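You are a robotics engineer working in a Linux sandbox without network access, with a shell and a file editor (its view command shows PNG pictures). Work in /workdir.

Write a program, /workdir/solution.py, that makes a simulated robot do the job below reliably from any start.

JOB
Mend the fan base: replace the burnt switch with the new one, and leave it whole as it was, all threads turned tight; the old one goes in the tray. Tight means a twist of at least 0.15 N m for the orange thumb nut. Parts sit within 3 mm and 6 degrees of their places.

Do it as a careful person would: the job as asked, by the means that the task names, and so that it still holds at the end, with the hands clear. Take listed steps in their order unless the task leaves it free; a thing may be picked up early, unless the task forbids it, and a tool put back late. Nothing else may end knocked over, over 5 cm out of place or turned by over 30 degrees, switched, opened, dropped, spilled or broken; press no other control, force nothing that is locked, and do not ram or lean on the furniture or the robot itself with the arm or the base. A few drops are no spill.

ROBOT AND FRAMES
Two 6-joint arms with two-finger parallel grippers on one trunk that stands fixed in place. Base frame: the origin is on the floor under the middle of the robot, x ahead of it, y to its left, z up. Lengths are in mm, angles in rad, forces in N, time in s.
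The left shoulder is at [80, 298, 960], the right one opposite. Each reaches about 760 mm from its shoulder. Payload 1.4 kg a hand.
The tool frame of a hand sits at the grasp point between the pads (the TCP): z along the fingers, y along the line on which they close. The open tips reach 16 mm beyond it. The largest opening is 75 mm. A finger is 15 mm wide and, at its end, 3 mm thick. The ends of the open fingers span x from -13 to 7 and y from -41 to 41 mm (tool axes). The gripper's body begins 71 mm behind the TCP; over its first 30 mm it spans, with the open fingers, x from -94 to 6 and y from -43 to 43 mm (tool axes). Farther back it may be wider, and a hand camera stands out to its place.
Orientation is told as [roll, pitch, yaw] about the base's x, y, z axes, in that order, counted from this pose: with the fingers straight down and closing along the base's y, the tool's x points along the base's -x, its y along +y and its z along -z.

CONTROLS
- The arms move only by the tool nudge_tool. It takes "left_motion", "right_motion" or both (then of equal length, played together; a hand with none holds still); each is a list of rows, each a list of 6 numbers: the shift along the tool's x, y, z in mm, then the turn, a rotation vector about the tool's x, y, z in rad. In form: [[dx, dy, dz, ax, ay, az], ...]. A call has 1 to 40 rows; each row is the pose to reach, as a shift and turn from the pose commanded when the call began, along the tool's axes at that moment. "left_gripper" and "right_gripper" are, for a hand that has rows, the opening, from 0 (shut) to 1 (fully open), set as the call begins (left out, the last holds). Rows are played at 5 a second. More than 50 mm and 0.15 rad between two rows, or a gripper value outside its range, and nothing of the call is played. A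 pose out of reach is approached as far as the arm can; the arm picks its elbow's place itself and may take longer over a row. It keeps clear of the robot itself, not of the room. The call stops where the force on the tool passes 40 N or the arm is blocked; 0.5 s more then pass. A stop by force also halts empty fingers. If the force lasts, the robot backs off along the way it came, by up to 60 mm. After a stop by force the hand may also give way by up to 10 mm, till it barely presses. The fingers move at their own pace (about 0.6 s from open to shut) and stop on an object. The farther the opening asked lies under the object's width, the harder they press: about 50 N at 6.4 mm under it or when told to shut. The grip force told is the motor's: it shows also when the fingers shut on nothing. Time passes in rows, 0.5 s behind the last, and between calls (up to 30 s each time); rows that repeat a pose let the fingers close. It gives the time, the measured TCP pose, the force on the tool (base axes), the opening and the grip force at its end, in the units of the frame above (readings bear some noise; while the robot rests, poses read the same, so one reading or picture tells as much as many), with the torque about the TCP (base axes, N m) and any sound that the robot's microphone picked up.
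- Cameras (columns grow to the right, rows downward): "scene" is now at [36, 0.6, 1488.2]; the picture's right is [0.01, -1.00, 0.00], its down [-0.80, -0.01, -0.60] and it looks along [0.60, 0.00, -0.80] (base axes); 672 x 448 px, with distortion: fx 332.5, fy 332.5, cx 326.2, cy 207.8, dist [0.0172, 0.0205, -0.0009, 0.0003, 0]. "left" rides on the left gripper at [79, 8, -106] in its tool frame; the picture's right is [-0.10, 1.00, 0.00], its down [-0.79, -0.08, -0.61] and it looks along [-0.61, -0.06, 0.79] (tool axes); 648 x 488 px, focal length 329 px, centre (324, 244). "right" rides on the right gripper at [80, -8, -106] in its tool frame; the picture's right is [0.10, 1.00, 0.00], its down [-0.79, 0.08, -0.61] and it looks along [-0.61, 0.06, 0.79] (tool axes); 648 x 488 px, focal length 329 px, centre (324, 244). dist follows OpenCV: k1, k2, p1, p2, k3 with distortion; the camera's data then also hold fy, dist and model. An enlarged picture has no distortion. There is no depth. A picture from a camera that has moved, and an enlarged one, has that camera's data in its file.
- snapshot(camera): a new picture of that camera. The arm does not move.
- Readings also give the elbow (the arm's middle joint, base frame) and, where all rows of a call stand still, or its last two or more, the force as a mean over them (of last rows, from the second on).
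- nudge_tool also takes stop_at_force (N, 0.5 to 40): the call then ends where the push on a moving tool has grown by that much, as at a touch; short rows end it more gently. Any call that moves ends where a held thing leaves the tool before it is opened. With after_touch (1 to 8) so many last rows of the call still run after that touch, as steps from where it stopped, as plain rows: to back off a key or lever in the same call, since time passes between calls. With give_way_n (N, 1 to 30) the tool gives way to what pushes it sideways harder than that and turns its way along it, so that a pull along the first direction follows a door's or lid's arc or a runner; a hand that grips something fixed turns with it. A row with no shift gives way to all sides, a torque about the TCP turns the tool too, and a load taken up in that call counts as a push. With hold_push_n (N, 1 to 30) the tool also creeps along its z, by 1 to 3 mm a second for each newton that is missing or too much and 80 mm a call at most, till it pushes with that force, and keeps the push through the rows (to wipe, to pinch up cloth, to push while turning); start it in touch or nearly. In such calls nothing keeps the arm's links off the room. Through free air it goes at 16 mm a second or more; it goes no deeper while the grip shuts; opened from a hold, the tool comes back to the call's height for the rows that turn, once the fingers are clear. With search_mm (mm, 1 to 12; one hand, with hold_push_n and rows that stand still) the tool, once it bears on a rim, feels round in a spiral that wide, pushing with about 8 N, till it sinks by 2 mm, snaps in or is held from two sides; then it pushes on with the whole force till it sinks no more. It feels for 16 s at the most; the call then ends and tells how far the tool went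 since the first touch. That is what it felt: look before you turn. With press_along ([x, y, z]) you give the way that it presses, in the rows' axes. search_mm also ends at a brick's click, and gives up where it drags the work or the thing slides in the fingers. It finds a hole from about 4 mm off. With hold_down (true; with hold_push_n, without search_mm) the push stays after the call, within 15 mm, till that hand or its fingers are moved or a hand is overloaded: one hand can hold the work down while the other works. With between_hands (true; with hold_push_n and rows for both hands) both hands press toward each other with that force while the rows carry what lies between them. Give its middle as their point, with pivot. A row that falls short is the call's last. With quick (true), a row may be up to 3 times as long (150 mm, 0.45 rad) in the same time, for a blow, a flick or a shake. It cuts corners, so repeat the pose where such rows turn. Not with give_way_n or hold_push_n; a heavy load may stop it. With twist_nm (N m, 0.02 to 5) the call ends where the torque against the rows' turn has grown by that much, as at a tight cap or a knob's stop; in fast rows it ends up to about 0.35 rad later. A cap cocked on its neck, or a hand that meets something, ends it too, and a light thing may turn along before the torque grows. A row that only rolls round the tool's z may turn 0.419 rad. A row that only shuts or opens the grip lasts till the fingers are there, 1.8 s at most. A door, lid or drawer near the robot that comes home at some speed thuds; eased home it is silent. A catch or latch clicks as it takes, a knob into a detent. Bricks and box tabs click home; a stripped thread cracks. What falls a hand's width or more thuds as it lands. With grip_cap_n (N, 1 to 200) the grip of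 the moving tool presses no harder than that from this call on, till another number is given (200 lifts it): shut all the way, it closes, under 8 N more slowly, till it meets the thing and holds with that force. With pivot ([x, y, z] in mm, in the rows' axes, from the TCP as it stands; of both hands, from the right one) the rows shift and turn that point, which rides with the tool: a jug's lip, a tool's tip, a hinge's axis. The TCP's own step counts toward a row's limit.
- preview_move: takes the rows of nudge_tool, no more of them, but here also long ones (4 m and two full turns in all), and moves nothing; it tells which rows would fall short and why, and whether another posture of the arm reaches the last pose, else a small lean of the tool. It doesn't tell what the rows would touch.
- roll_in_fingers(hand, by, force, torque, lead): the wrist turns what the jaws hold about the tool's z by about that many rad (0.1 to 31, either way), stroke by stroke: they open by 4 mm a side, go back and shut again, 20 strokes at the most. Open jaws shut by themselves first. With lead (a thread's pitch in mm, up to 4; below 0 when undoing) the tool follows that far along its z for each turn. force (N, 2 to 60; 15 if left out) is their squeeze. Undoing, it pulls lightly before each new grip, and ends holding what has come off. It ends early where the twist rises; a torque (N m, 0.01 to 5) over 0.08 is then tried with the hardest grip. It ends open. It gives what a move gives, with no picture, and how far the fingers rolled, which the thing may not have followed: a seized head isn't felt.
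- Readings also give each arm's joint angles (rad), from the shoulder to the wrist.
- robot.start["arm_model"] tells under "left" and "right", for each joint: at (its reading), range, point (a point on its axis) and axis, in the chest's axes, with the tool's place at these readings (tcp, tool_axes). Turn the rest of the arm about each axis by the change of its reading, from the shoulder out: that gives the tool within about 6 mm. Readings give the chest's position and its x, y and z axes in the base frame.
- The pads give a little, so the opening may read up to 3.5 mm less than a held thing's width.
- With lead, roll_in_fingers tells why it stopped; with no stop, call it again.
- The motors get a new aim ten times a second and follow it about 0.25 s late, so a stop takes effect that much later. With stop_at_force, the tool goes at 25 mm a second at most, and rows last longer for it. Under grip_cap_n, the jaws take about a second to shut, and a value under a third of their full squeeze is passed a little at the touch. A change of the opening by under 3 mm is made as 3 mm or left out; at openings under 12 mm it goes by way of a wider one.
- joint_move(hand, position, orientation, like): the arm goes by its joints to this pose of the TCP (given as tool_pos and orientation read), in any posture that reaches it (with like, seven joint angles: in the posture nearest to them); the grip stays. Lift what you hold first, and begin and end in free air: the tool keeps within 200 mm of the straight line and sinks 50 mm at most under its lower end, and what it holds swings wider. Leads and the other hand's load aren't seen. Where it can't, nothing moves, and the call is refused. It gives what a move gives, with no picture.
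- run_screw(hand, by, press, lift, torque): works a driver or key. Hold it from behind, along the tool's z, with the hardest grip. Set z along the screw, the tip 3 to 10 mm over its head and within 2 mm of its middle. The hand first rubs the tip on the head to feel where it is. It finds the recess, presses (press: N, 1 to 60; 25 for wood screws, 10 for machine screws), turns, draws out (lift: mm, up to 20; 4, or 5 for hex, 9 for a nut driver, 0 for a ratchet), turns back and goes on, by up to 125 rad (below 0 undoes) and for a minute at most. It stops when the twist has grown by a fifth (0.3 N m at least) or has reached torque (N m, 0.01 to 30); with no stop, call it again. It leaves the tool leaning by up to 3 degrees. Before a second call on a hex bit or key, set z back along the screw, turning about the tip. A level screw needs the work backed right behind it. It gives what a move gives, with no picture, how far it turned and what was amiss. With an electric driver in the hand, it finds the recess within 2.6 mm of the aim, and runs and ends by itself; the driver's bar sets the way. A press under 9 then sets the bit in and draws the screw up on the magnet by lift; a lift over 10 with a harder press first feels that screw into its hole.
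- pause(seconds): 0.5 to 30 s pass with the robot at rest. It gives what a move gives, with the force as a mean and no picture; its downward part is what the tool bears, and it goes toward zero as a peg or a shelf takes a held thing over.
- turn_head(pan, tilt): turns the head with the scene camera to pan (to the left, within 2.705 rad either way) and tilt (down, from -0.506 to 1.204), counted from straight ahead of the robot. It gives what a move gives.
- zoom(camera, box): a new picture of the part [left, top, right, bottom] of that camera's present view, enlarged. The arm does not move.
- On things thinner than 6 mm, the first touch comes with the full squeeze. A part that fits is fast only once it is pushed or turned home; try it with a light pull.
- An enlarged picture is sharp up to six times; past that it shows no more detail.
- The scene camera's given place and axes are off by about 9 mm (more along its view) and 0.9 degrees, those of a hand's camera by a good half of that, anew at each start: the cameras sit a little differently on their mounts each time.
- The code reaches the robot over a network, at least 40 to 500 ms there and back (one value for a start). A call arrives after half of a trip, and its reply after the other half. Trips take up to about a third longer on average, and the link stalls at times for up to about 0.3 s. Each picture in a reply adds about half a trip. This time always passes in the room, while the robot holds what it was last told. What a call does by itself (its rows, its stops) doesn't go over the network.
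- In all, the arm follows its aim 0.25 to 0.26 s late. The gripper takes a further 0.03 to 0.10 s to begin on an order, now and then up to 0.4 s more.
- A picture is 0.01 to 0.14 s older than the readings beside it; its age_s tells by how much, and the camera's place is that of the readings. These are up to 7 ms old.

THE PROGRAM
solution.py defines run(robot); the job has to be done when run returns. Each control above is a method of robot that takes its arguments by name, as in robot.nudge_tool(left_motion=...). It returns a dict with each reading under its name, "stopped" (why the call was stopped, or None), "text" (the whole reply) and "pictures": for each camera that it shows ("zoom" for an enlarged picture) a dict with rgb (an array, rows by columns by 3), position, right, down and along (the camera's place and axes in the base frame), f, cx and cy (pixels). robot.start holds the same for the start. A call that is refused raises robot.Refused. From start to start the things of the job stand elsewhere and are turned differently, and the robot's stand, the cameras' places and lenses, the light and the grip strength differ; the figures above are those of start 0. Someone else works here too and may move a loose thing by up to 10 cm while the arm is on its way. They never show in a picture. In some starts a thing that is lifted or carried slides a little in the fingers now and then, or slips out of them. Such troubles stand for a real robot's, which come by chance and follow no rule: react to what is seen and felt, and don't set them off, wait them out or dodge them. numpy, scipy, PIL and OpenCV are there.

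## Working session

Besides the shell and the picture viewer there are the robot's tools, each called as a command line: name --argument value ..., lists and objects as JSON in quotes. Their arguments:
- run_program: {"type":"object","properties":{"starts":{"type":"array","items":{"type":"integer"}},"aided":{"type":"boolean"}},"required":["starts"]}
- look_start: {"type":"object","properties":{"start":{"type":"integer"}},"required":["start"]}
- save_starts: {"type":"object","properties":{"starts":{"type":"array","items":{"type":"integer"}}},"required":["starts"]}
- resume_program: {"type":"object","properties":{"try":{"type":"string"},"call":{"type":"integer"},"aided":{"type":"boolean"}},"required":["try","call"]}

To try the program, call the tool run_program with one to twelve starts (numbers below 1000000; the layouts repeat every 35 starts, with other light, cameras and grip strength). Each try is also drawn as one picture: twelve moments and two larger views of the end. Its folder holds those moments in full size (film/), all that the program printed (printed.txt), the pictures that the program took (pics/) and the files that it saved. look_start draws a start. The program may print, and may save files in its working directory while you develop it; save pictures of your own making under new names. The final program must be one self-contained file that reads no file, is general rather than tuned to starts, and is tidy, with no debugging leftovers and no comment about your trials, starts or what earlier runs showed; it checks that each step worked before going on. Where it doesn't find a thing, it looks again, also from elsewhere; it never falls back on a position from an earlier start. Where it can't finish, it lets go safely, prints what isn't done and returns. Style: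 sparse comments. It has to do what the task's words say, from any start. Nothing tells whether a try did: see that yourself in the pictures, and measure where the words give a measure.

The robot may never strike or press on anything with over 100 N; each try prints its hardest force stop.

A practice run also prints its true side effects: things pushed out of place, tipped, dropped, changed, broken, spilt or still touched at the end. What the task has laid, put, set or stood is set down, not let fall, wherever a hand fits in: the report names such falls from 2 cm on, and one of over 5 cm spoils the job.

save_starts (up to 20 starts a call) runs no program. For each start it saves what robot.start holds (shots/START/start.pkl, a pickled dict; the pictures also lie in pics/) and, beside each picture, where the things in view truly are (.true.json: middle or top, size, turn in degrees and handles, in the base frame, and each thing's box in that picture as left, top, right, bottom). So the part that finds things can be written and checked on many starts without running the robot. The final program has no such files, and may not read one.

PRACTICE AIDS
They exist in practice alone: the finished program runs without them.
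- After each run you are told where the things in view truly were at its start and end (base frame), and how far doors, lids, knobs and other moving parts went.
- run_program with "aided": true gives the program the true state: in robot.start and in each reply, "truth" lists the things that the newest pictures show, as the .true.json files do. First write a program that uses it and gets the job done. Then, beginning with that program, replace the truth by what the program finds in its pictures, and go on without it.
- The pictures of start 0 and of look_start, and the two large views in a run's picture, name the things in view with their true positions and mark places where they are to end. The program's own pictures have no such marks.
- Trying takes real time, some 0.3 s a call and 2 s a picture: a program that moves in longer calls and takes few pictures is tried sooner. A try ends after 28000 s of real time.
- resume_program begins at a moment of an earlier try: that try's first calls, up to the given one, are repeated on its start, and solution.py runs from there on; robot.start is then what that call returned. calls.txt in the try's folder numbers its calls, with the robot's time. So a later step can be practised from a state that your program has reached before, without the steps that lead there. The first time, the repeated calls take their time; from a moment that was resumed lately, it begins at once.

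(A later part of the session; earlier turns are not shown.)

View /tmp/m.png

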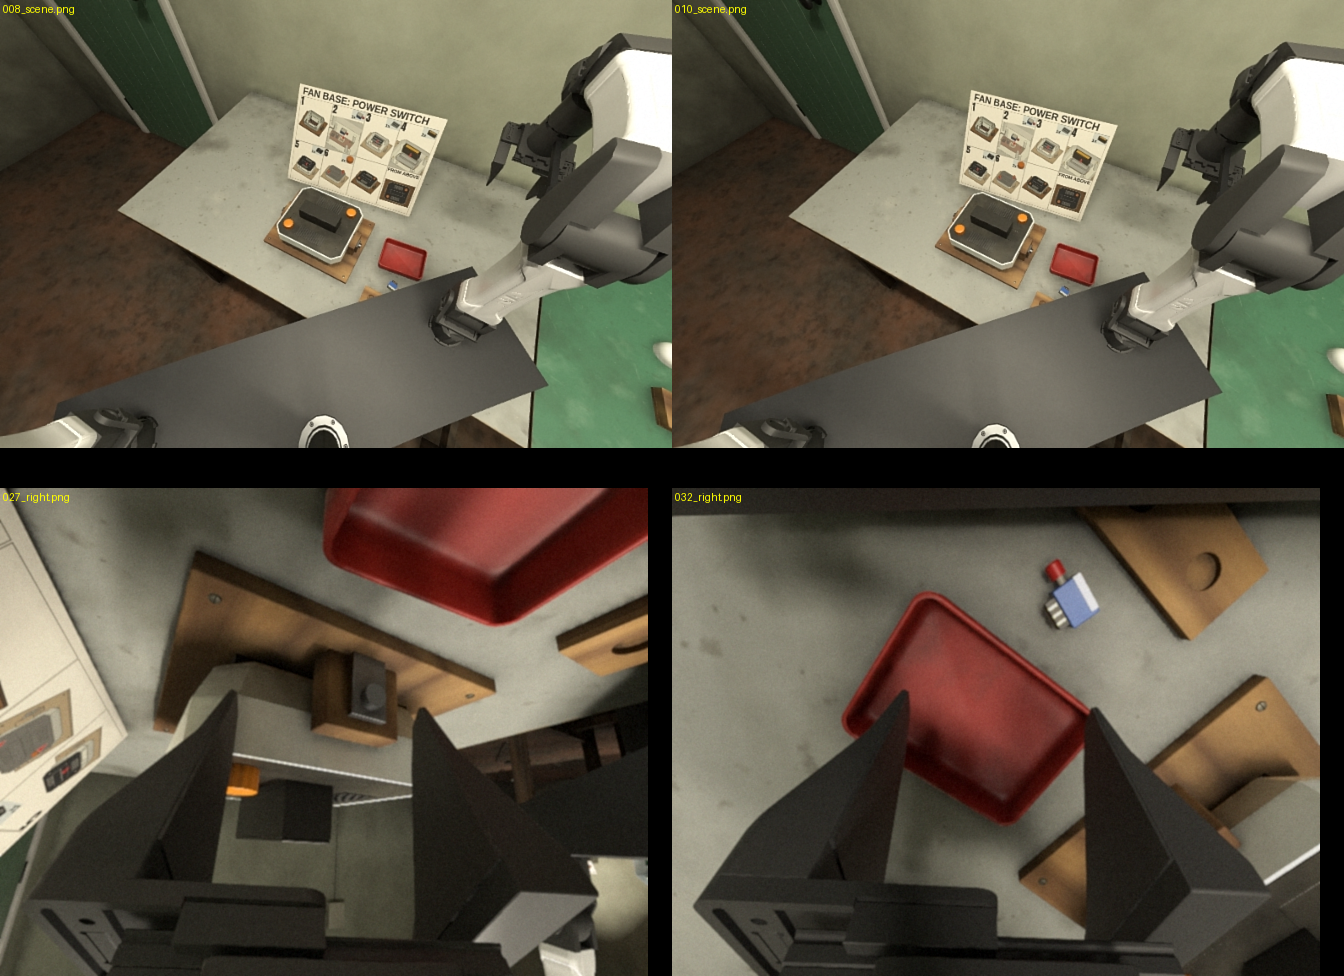

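```bash
cd /workdir; ls; wc -l src/*.py; grep -n "TINTS" -A22 src/c_vis.py | head -120
```

```text
dev
pics
runs
shots
solution.py
src
start0
   239 src/a_geom.py
   123 src/b_kin.py
   260 src/c_vis.py
   124 src/d_body.py
   184 src/e_parts.py
   228 src/f_arm.py
   403 src/g_room.py
   301 src/h_plan.py
   296 src/i_hands.py
   305 src/j_job.py
  2463 total
14:TINTS = {'blue': lambda r, g, b, white: (ratio(b, r) - 0.16) / 0.07,
15-         'red': lambda r, g, b, white: (ratio(r, g) - ratio(g, b) - 0.16) / 0.08,
16-         'orange': lambda r, g, b, white: np.maximum(np.minimum(ratio(g, b) - 0.28, ratio(r, g) - 0.06),
17-                                                     np.minimum(ratio(r, b) - 0.14, -0.001)) / 0.05,
18-         'dark': lambda r, g, b, white: (0.5 - np.maximum(r, b) / white) / 0.15}
19-
20-
21-class View:
22-    """A picture. told is the camera's place as the robot gives it, cam the best estimate of it."""
23-
24-    def __init__(self, pic, earlier=None):
25-        self.rgb = np.ascontiguousarray(pic['rgb'])
26-        self.f, self.c = float(pic['f']), np.array([pic['cx'], pic['cy']], float) - 0.5
27-        if pic.get('dist') is not None:
28-            lens = np.array([[self.f, 0, self.c[0]], [0, pic.get('fy', self.f), self.c[1]], [0, 0, 1]])
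29-            flat = lens.copy()
30-            flat[1, 1] = self.f
31-            maps = cv2.initUndistortRectifyMap(lens, np.array(pic['dist'], float), None, flat, self.rgb.shape[1::-1], cv2.CV_32FC1)
32-            self.rgb = cv2.remap(self.rgb, *maps, cv2.INTER_LINEAR, borderMode=cv2.BORDER_REPLICATE)
33-        self.h, self.w = self.rgb.shape[:2]
34-        self.channels = cv2.GaussianBlur(self.rgb.astype(np.float32), (0, 0), 0.7).transpose(2, 0, 1)
35-        self.white = max(np.percentile(self.channels.max(0), 85), 0.8 * earlier.white if earlier else 1)
36-        axes = np.c_[pic['right'], pic['down'], pic['along']]
--
87:            self.cache[name, ] = np.clip(TINTS[name](*self.channels, self.white), -1, 1).astype(np.float32)
88-        return self.cache[name, ]
89-
90-    def mask(self, solids, grow=0):
91-        """The pixels that solids in the room cover."""
92-        mask = np.zeros((self.h, self.w), np.uint8)
93-        for s in placed(solids, inv(self.cam)):
94-            if s.corners[:, 2].min() > 1:
95-                cv2.fillConvexPoly(mask, cv2.convexHull(self.project(s.corners).round().astype(np.int32)), 1)
96-            else:
97-                coarse = np.moveaxis(np.mgrid[0:self.h:4, 0:self.w:4][::-1], 0, 2) + 1.5
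98-                mask |= cv2.resize(np.isfinite(s.entry(np.zeros(3), self.rays(coarse))).astype(np.uint8), (self.w, self.h))
99-        return cv2.dilate(mask, np.ones((2 * grow + 1,) * 2, np.uint8)) > 0
100-
101-    def slopes(self, name, blur):
102-        if (name, blur) not in self.cache:
103-            im = cv2.GaussianBlur(self.layer(name), (0, 0), blur)
104-            g = np.dstack([cv2.Sobel(im, cv2.CV_32F, 1, 0), cv2.Sobel(im, cv2.CV_32F, 0, 1)]) * (blur / 8)
105-            self.cache[name, blur] = g / (np.linalg.norm(g, axis=2, keepdims=True) + 4)
106-        return self.cache[name, blur]
107-
108-    def sample(self, name, uv):
109-        uv = np.asarray(uv, np.float32)
```

```bash
cd /workdir; cat src/g_room.py
```

```text
# ---------------------------------------------------------------- what is where

CELL = 2.
MAP_X, MAP_Y = np.arange(60, 860, CELL), np.arange(-820, 820, CELL)


def cells(P):
    """The map's cells under some points."""
    i, j = np.round((P[..., 0] - MAP_X[0]) / CELL).astype(int), np.round((P[..., 1] - MAP_Y[0]) / CELL).astype(int)
    return np.clip(i, 0, len(MAP_X) - 1), np.clip(j, 0, len(MAP_Y) - 1)


def footprint(solids):
    mask = np.zeros((len(MAP_X), len(MAP_Y)), np.uint8)
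    for s in solids:
        corners = np.round((s.corners[:, 1::-1] - [MAP_Y[0], MAP_X[0]]) / CELL)
        cv2.fillConvexPoly(mask, cv2.convexHull(corners.astype(np.int32)), 1)
    return mask > 0


def blobs(mask, least=4):
    """The middles and areas of a mask's patches, the largest first."""
    _, _, stats, middles = cv2.connectedComponentsWithStats(mask.astype(np.uint8))
    return sorted([(m, s[4]) for m, s in zip(middles[1:], stats[1:]) if s[4] >= least], key=lambda b: -b[1])


def patches(mask, least, thinnest=4):
    """The separate parts of a mask on the map that have at least that area."""
    labels, _ = ndimage.label(ndimage.binary_opening(mask, iterations=thinnest) if thinnest else mask)
    return [labels == k for k in np.flatnonzero(np.bincount(labels.ravel()) * CELL ** 2 >= least) if k]


def slab(P, height):
    """An upright solid over level points."""
    corners = cv2.approxPolyDP(cv2.convexHull(P[:, :2].astype(np.float32)), 2, True)[:, 0]
    return Solid([(x, y, P[0, 2] + z) for x, y in corners for z in (0, height)])


class Terrain:
    """The height of the table and of what stands on it."""

    def __init__(self, table, solids):
        self.widened = {}
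        self.heights = np.full((len(MAP_X), len(MAP_Y)), table, np.float32)
        for s in solids:
            i, j = np.nonzero(footprint([s]))
            roof = s.planes[s.planes[:, 2] > 0.1]
            z = (-(np.c_[MAP_X[i], MAP_Y[j]] @ roof[:, :2].T + roof[:, 3]) / roof[:, 2]).min(1)
            self.heights[i, j] = np.maximum(self.heights[i, j], np.minimum(z, s.corners[:, 2].max()))

    def above(self, P, margin):
        """How high points are over all that is within the margin sideways."""
        if margin not in self.widened:
            disc = cv2.getStructuringElement(cv2.MORPH_ELLIPSE, (2 * round(margin / CELL) + 1,) * 2)
            self.widened[margin] = cv2.dilate(self.heights, disc)
        return P[..., 2] - self.widened[margin][cells(P)]

    def gaps(self, poses, skin, margin):
        """The same for the lowest point of a skin, at each of many poses."""
        chunks = np.array_split(poses, 1 + len(poses) * len(skin) // 500000)
        return np.concatenate([self.above(skin @ T[:, :3, :3].transpose(0, 2, 1) + T[:, None, :3, 3], margin).min(1) for T in chunks])


class Room:
    """Keeps track of the things, by the head's camera and the hands'."""

    def __init__(self, robot):
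        self.robot = robot
        self.arms = [Arm(robot, hand) for hand in SIDE]
        self.head = np.eye(4)
        self.frame = None
        self.table = shoulder('left')[2]
        self.bare = self.top = np.zeros((len(MAP_X), len(MAP_Y)), bool)
        self.base, self.tray = Thing('fan base', housing_shape()), Thing('tray', tray_shape())
        self.leaflet = Thing('leaflet', leaflet_shape())
        self.clutter = []
        self.nuts = [Nut('near thumb nut'), Nut('far thumb nut')]
        self.cover, self.battery = make_cover(), make_battery()
        self.burnt = make_switch('burnt switch', switch_shape('dark', 'dark', 'dark'), 'dark')
        self.new = make_switch('new switch', switch_shape('blue', 'grey', 'red'), 'blue')
        self.new.seated, self.new.lost = False, True

    @property
    def parts(self):
        return self.nuts + [self.cover, self.battery, self.burnt, self.new]

    def standing(self, but=()):
        """The things whose places are known and that no hand holds."""
        loose = [p for p in self.parts if p.arm is None and not p.lost]
        return [t for t in [self.base, self.tray, self.leaflet] + self.clutter + loose if t not in but]

    def solids(self, but=()):
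        return [s for thing in self.standing(but) for s in thing.solids]

    def trunk(self):
        """The robot's fixed parts, which the room's frame misses by as much as it misses the arms."""
        errors = [arm.error[6:] for arm in self.arms if arm.fixed_at is not None]
        return placed(TRUNK, shift(*0.7 * np.mean(errors or [np.zeros(3)], 0)))

    def fences(self):
        return [] if self.base.pose is None else placed(LINING + [BACK_WALL], self.base.pose)

    def terrain(self, but=()):
        return Terrain(self.table, self.solids(but) + self.trunk() + self.fences())

    def blockers(self, thing=None):
        """What may hide a thing."""
        held = [s for p in self.parts if p.arm and p is not thing for s in placed(p.shape.solids, p.arm.pose @ p.in_hand)]
        return self.solids([thing]) + held

    def robot_solids(self):
        return TRUNK[:1] + TRUNK[2:] + [s for arm in self.arms for s in arm_solids(arm.hand, arm.pose)]

    def support(self, eye, ray, height, solids):
        """The first point on a ray that is no higher than height over the table or anything on it."""
        reach = min([s.entry(eye, ray[None], height)[0] for s in solids] + [(self.table + height - eye[2]) / min(ray[2], -1e-3)])
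        return eye + reach * ray

    # ------------------------------------------------------------ the head's camera

    def scene(self, around=None, margin=20):
        if around is None:
            view = self.frame = View(self.robot.snapshot(camera='scene')['pictures']['scene'])
        else:
            view = View(self.robot.zoom(camera='scene', box=self.frame.box(around, margin))['pictures']['zoom'], self.frame)
        view.cam = view.told @ self.head
        return view

    def face(self, point):
        eye = self.frame.cam[:3, 3]
        down = np.arctan2(eye[2] - point[2], np.hypot(*point[:2]) - np.hypot(*eye[:2]))
        self.robot.turn_head(pan=float(np.arctan2(point[1], point[0])), tilt=float(np.clip(down - 0.1, 0.5, 1.1)))
        view = self.scene()
        if self.top.any():
            self.register(view)
        return view

    def set_base(self, T):
        self.base.pose, self.table = T, T[2, 3]
        for nut, (x, y) in zip(self.nuts, STUDS):
            nut.home = T @ shift(x, y, 80)
        self.cover.home = T @ shift(z=80)
        self.battery.home = T @ shift(z=63)
        self.burnt.home = self.new.home = T @ SOCKET
        for part in self.parts:
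            if part.seated:
                part.pose = part.home

    def base_in(self, view, sigmas):
        """The base's fit in a picture of the head's camera, which may be off by the sigmas."""
        T, back = inv(view.cam) @ self.base.pose, inv(view.cam)
        spread = spread_about(inv(T), sigmas) + np.diag(np.square([2, 2, 2, 1e-3, 1e-3, sigmas[3]]))
        return track(view, self.base.shape, T, spread, placed(self.blockers(self.base) + self.robot_solids(), back))

    def register(self, view):
        """Corrects the head's camera by the base, if the picture shows it."""
        fit = self.base_in(view, [3, 3, 3, .008, .008, .008])
        trace('register', fit.share, fit.count, (view.cam @ fit.T - self.base.pose)[:3, 3].round(1))  # DEV
        if fit.share > 0.6 and fit.count > 60:
            view.cam = self.base.pose @ inv(fit.T)
            self.head = inv(view.told) @ view.cam

    def spot_base(self, view):
        """Looks for the base by its two thumb nuts."""
        best = (60, None)
        orange = [uv for uv, _ in blobs(view.tint('orange') > 0, 12)[:6]]
        across = np.subtract(STUDS[1], STUDS[0])
        for first, second in itertools.permutations(orange, 2):
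            eye = view.cam[:3, 3]
            a, b = view.on_plane([first, second], eye[2] - 1) - eye
            depth = np.linalg.norm(across) / np.linalg.norm(b - a)
            yaw = np.arctan2(*(b - a)[1::-1]) - np.arctan2(across[1], across[0])
            T = pose(rz(yaw), eye + depth * (a + b) / 2 - 88 * UP)
            if 400 < depth < 900 and T[:2, 0] @ T[:2, 3] > 0:
                self.set_base(T)
                fit = self.base_in(view, [3, 3, 12, .012, .012, .012])
                if fit.share > 0.45 and fit.count > best[0]:
                    best = (fit.count, levelled(view.cam @ fit.T))
        if best[1] is not None:
            self.set_base(best[1])
        return best[1] is not None

    def find_base(self):
        for pan in (None, 0., 0.6, -0.6, 1.2, -1.2):
            if pan is not None:
                self.robot.turn_head(pan=pan, tilt=0.9)
            if not self.spot_base(self.scene()) or not self.spot_base(self.face(self.base.pose[:3, 3])):
                continue
            view = self.scene(apply(self.base.pose, self.base.shape.corners))
            fit = self.base_in(view, [4, 4, 8, .012, .012, .012])
            if fit.share > 0.45:
                view.cam = pose(swing((view.cam @ fit.T)[:3, 2], UP) @ view.cam[:3, :3], view.cam[:3, 3])
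                self.head = inv(view.told) @ view.cam
                self.set_base(levelled(view.cam @ fit.T))
                return
        raise Trouble('the fan base is not to be seen')

    def shelf_in(self, view):
        """The robot's shelf, if its edge is in a hand's picture; it is too near for its known place to tell what it hides."""
        shelf = self.trunk()[0]
        front, _, top = shelf.corners.max(0)
        if view.cam[0, 3] > front + 6:
            return []
        edge, at = Edges().line(-80 * Y_AXIS, 80 * Y_AXIS, n=240), shift(front, view.cam[1, 3], top)
        moves = at @ grid_moves(np.arange(-20, 6, 0.1), turns=span(0.03, 0.006))
        tries = inv(view.cam) @ moves
        inside = view.inside(view.project(edge.P @ tries[:, :3, :3].transpose(0, 2, 1) + tries[:, None, :3, 3])).sum(1)
        scores = score_poses(view, edge, tries, 3.) * len(edge.P) / (inside + 8)
        trace('shelf', round(float(scores.max()), 2), (moves[scores.argmax()] - at)[0, 3].round(1))  # DEV
        return [shelf.at(moves[scores.argmax()] @ inv(at))] if scores.max() > 0.15 else []

    def obstacles(self, view, thing):
        """What may hide a thing from a view, in its camera's frame."""
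        return placed(self.blockers(thing) + (self.shelf_in(view) if view.hand else self.robot_solids()), inv(view.cam))

    def search_table(self, view, thing, tries, blur):
        """Finds a thing that stands upright near one of the poses, by its rim."""
        back, others = inv(view.cam), self.obstacles(view, thing)
        scores = score_poses(view, thing.shape.rim.thinned(60), back @ tries, blur)
        best, least = (0.5, None), 60 if view.hand else 20
        for _ in range(4):
            T = tries[scores.argmax()]
            fit = track(view, thing.shape, back @ T, np.diag(np.square([5, 5, 2.5, .01, .01, .04])), others)
            score = fit.share + 0.2 * likeness(view, thing.shape, fit.T, others)
            if fit.count > least and score > best[0]:
                best = (score, levelled(view.cam @ fit.T))
            scores[np.linalg.norm(tries[:, :2, 3] - T[:2, 3], axis=1) < 15] = 0
        trace('search', thing, *best, view)  # DEV
        if best[1] is not None:
            thing.pose = raised(best[1], tries[0, 2, 3] - best[1][2, 3])
        return best[1] is not None

    def find_moved(self, view, thing):
        """Finds a large thing on the table round the place where it was."""
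        height, turns = self.table - thing.shape.corners[:, 2].min(), heading(thing.pose) + np.arange(-18, 18) * 5 * DEG
        around = shift(*thing.pose[:2, 3], height) @ grid_moves(span(130, 5), span(130, 5), turns=turns)
        room_left = ndimage.distance_transform_edt(self.top & ~footprint(self.base.solids)) * CELL
        tries = around[room_left[cells(around[:, :3, 3])] > 30]
        return len(tries) > 0 and self.search_table(view, thing, tries, round(max(1.5, 2.5 * view.f / gap(view.cam, thing.pose)[0]), 1))

    def find_tray(self, view):
        for uv, _ in blobs(view.tint('red') > 0, 100)[:3]:
            at = view.on_plane(uv, self.table + 15) - 15 * UP
            tries = shift(*at) @ grid_moves(span(48, 4), span(48, 4), turns=np.arange(0, np.pi, 5 * DEG))
            if np.linalg.norm(at[:2]) < 900 and self.search_table(view, self.tray, tries, 1.5):
                return True
        return False

    def find_leaflet(self, view):
        tries = self.base.pose @ grid_moves(np.arange(180, 420, 7), span(240, 7), turns=span(0.45, 0.03))
        if not self.search_table(view, self.leaflet, tries, 1.5):
            self.leaflet.pose = None
            self.add_clutter(block(60, 350, 0, 265, (230, 0)).at(self.base.pose))

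    def add_clutter(self, solid):
        self.clutter.append(Thing('obstacle', Shape([(solid, None)], 9), np.eye(4)))

    def map_table(self, view):
        """Marks where the bare table is seen, and takes other patches on it for low obstacles."""
        P = np.dstack(np.meshgrid(MAP_X, MAP_Y, [self.table], indexing='ij')).reshape(len(MAP_X), -1, 3)
        uv = view.pixel(P).astype(np.float32)
        hidden = view.mask(self.solids([self.new]) + self.robot_solids(), 2).astype(np.uint8)
        seen = view.inside(uv) & (cv2.remap(hidden, uv, None, cv2.INTER_NEAREST) == 0)
        r, g, b = (cv2.remap(np.ascontiguousarray(c), uv, None, cv2.INTER_LINEAR) for c in view.channels)
        around = seen & (np.linalg.norm(P - self.base.pose[:3, 3], axis=2) < 260)
        warm, green, light = (x - np.median(x[around]) for x in (ratio(r, b), ratio(g, r), np.log(g + 5)))
        bare = seen & (np.abs(warm) < 0.07) & (np.abs(green) < 0.05) & (np.abs(light) < 0.65)
        bare = np.any([patch for patch in patches(bare, 800) if (around & patch).sum() > 200], 0)
        self.top = footprint([slab(P[bare], 1)])
        self.bare = ndimage.binary_fill_holes(bare)
        for hole in patches(self.bare & ~bare, 2200, 0):
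            self.bare &= ~hole
        self.bare &= ~footprint(self.fences())
        wood = seen & (warm > 0.14) & (light > -0.8) & (green < 0) & ndimage.binary_dilation(self.top, iterations=4)
        for patch in patches(wood, 400, 2):
            if patch.sum() * CELL ** 2 < 12000:
                self.add_clutter(slab(view.on_plane(view.pixel(P[patch]), self.table + 5) - 5 * UP, 11.5))
        for patch in patches(seen & (green > 0.1) & ~self.top, 8000):
            self.add_clutter(slab(P[patch], 100))

    def survey(self):
        self.find_base()
        self.clutter = []
        view = self.scene()
        self.find_leaflet(view)
        if not self.find_tray(view):
            sides = (self.face(apply(self.base.pose, [0, y, 0])) for y in (-400, 400))
            if not any(self.find_tray(side) for side in sides):
                raise Trouble('the tray is not to be seen')
            view = self.face(self.base.middle)
        self.map_table(view)

    # ------------------------------------------------------------ loose parts

    def hints(self, view, part):
        """Points where a part may lie, by patches of its colour that nothing known accounts for."""
        others = self.solids([part])
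        alike = [s for t in self.standing([part]) for s, c in zip(t.solids, t.shape.colours) if c in (part.colour, 'grey') or t is self.leaflet]
        robot = self.robot_solids() if not view.hand else self.shelf_in(view) + placed(view.hand, view.cam)
        mask = (view.tint(part.colour) > 0) & ~view.mask(alike + robot, 1 if part.colour != 'dark' else 3)
        uv = np.dstack(np.meshgrid(np.arange(view.w), np.arange(view.h)))
        mask &= (self.top | footprint(others))[cells(view.on_plane(uv, self.table + 10))] | view.mask(self.base.solids)
        if part.colour == 'dark':
            mask = ndimage.binary_opening(mask, iterations=1 if part.small else 2)
        found = []
        for middle, area in blobs(mask)[:40]:
            at = self.support(view.cam[:3, 3], view.cam[:3, :3] @ view.rays(middle), 8 if part.small else 15, others)
            size = area * (apply(inv(view.cam), at)[2] / view.f / part.shape.radius) ** 2
            if 0.08 < size < 6:
                away = 0 if part.pose is None else np.linalg.norm((at - part.middle)[:2])
                found.append((abs(np.log(size / 1.3)) + away / 100, at))
        return [at for _, at in sorted(found, key=lambda pair: pair[0])]

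    def places(self, part):
        """Points where a part could lie, the nearest to its last place first."""
        P = np.dstack(np.meshgrid(MAP_X[::10], MAP_Y[::10], [0.], indexing='ij')).reshape(-1, 3)
        terrain = self.terrain([part])
        P[:, 2] = -terrain.above(P, 0) + 8
        P = P[self.top[cells(P)] & (P[:, 2] < self.table + 50) & (terrain.above(P, 6) > -6)]
        last = self.base.middle if part.pose is None else part.middle
        P = P if part.pose is None or last[2] > self.table + 100 else np.r_[[last], P]
        return P[np.argsort(np.linalg.norm((P - last)[:, :2], axis=1))]

    def unseen(self, view, part, P):
        """Those of some points that a picture does not show well."""
        Pc = apply(inv(view.cam), P)
        near = (Pc[:, 2] < 400) & view.inside(view.project(Pc), 50) if view.hand else True
        return P[~(near & view.shows(Pc, self.obstacles(view, part)))]

    def recognise(self, view, part, at):
        """The pose of a part that lies about at a point, whichever way up; None if it is not there."""
        back, shape, others = inv(view.cam), part.shape, self.obstacles(view, part)
        sigmas = [1.5, 1.5, 5, .15, .15, .12] if part.small else [5, 5, 20, .12, .12, .08]
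        found = []
        for _ in range(2):
            for attitudes in part.attitudes:
                tries = [back @ pose(R, at - R @ shape.middle) for R in attitudes]
                for T in likely_poses(view, shape, tries, others, 2 if part.small else 4):
                    middle = apply(T, shape.middle)
                    fit = track(view, shape, T, spread_about(inv(T) @ pose(swing(UP, unit(middle)), middle), sigmas), others)
                    found.append((likeness(view, shape, fit.T, others), fit))
            like, fit = max(found, key=lambda pair: pair[0] + 0.9 * pair[1].share)
            at = apply(view.cam @ fit.T, shape.middle)
            if fit.share > 0.75 or like < 0.15:
                break
        corners = apply(fit.T, shape.corners)
        whole = not part.small or (view.inside(view.project(corners), -3).all() and max(fit.share, view.shows(corners, others).mean()) > 0.7)
        sure = whole and fit.count > (20 if part.small else 60) and fit.share > (0.5 if part in self.nuts or not part.small else 0.4)
        if not sure or like < (0.25 if part.colour == 'dark' else 0.45 if fit.share < 0.7 else 0.14):
            trace('recognise', part, view, 0, None, like, fit.share)  # DEV
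            return None
        T = view.cam @ part.right_way(view, fit.T, others)
        trace('recognise', part, view, 0, T, like, fit.share)  # DEV
        return T if part.pose is None else part.nearest_twin(T, part.pose)

    def borne(self, part, T, eye):
        """A pose seen from a point, moved along the line of sight to the table or a nut's stud if that is near."""
        middle, level = apply(T, part.shape.middle), self.lying(part, T, slack=12)
        ray = unit(middle - eye)
        if level is not None:
            along = (apply(level, part.shape.middle) - middle)[2] / ray[2]
        else:
            off = (part.home[:3, 3] - middle)[:2]
            along = off @ ray[:2] / (ray[:2] @ ray[:2] + 0.03) * (part in self.nuts and np.linalg.norm(off) < 9)
        return shift(*np.clip(along, -15, 15) * ray) @ T

    def note_seat(self, part):
        """Notes whether a part is in its seat, or a nut on its stud, by where it was seen."""
        if part in self.nuts:
            off = part.middle - apply(part.home, part.shape.middle)
            part.seated = np.linalg.norm(off[:2]) < 4.5 and -4 < off[2] < 11 and abs(part.pose[2, 2]) > np.cos(25 * DEG)
            part.turns = np.clip(off[2] / PITCH, 0, THREAD)
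        else:
            off = untwist(inv(part.home) @ part.nearest_twin(part.pose, part.home))
            # The housing's rim makes a seated cover look larger, and so nearer.
            high = 5 if part is self.cover else 2.5
            part.seated = np.linalg.norm(off[:2]) < 2.5 and abs(off[2]) < high and np.linalg.norm(off[3:]) < 4 * DEG
        if part.seated:
            part.pose = part.home

    def out_of_the_way(self, part):
        taken = self.base.solids + [s for other in self.parts if other is not part for s in other.reserved]
        return not (footprint(part.solids) & footprint(taken)).any()

    def in_tray(self, part):
        """Whether a part lies in the tray."""
        return part.arm is None and not part.lost and (np.abs(apply(inv(self.tray.pose), part.middle)) < (52, 38, 26)).all()

    def lying(self, part, T, within=10 * DEG, slack=9.):
        """The pose at rest on the table, or on the floor of the base or the tray, that is close to T, if there is one."""
        middle = apply(T, part.shape.middle)
        floor = self.support(middle + 30 * UP, -UP, 0, self.base.solids + self.tray.solids)[2] if part.small else self.table
        for rest in part.rests if floor < self.table + 25 else []:
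            own = -rest[2, :3]
            if part.twins > 2 and abs(own[2]) < 0.5:
                own = -unit(T[2, :3] * [1, 1, 1e-6])
            down, height = T[:3, :3] @ own, apply(rest, part.shape.middle)[2]
            if -down[2] > np.cos(within) and abs(middle[2] - floor - height) < slack:
                R = swing(down, -UP) @ T[:3, :3]
                return pose(R, np.r_[middle[:2], floor + height] - R @ part.shape.middle)
        return None
```

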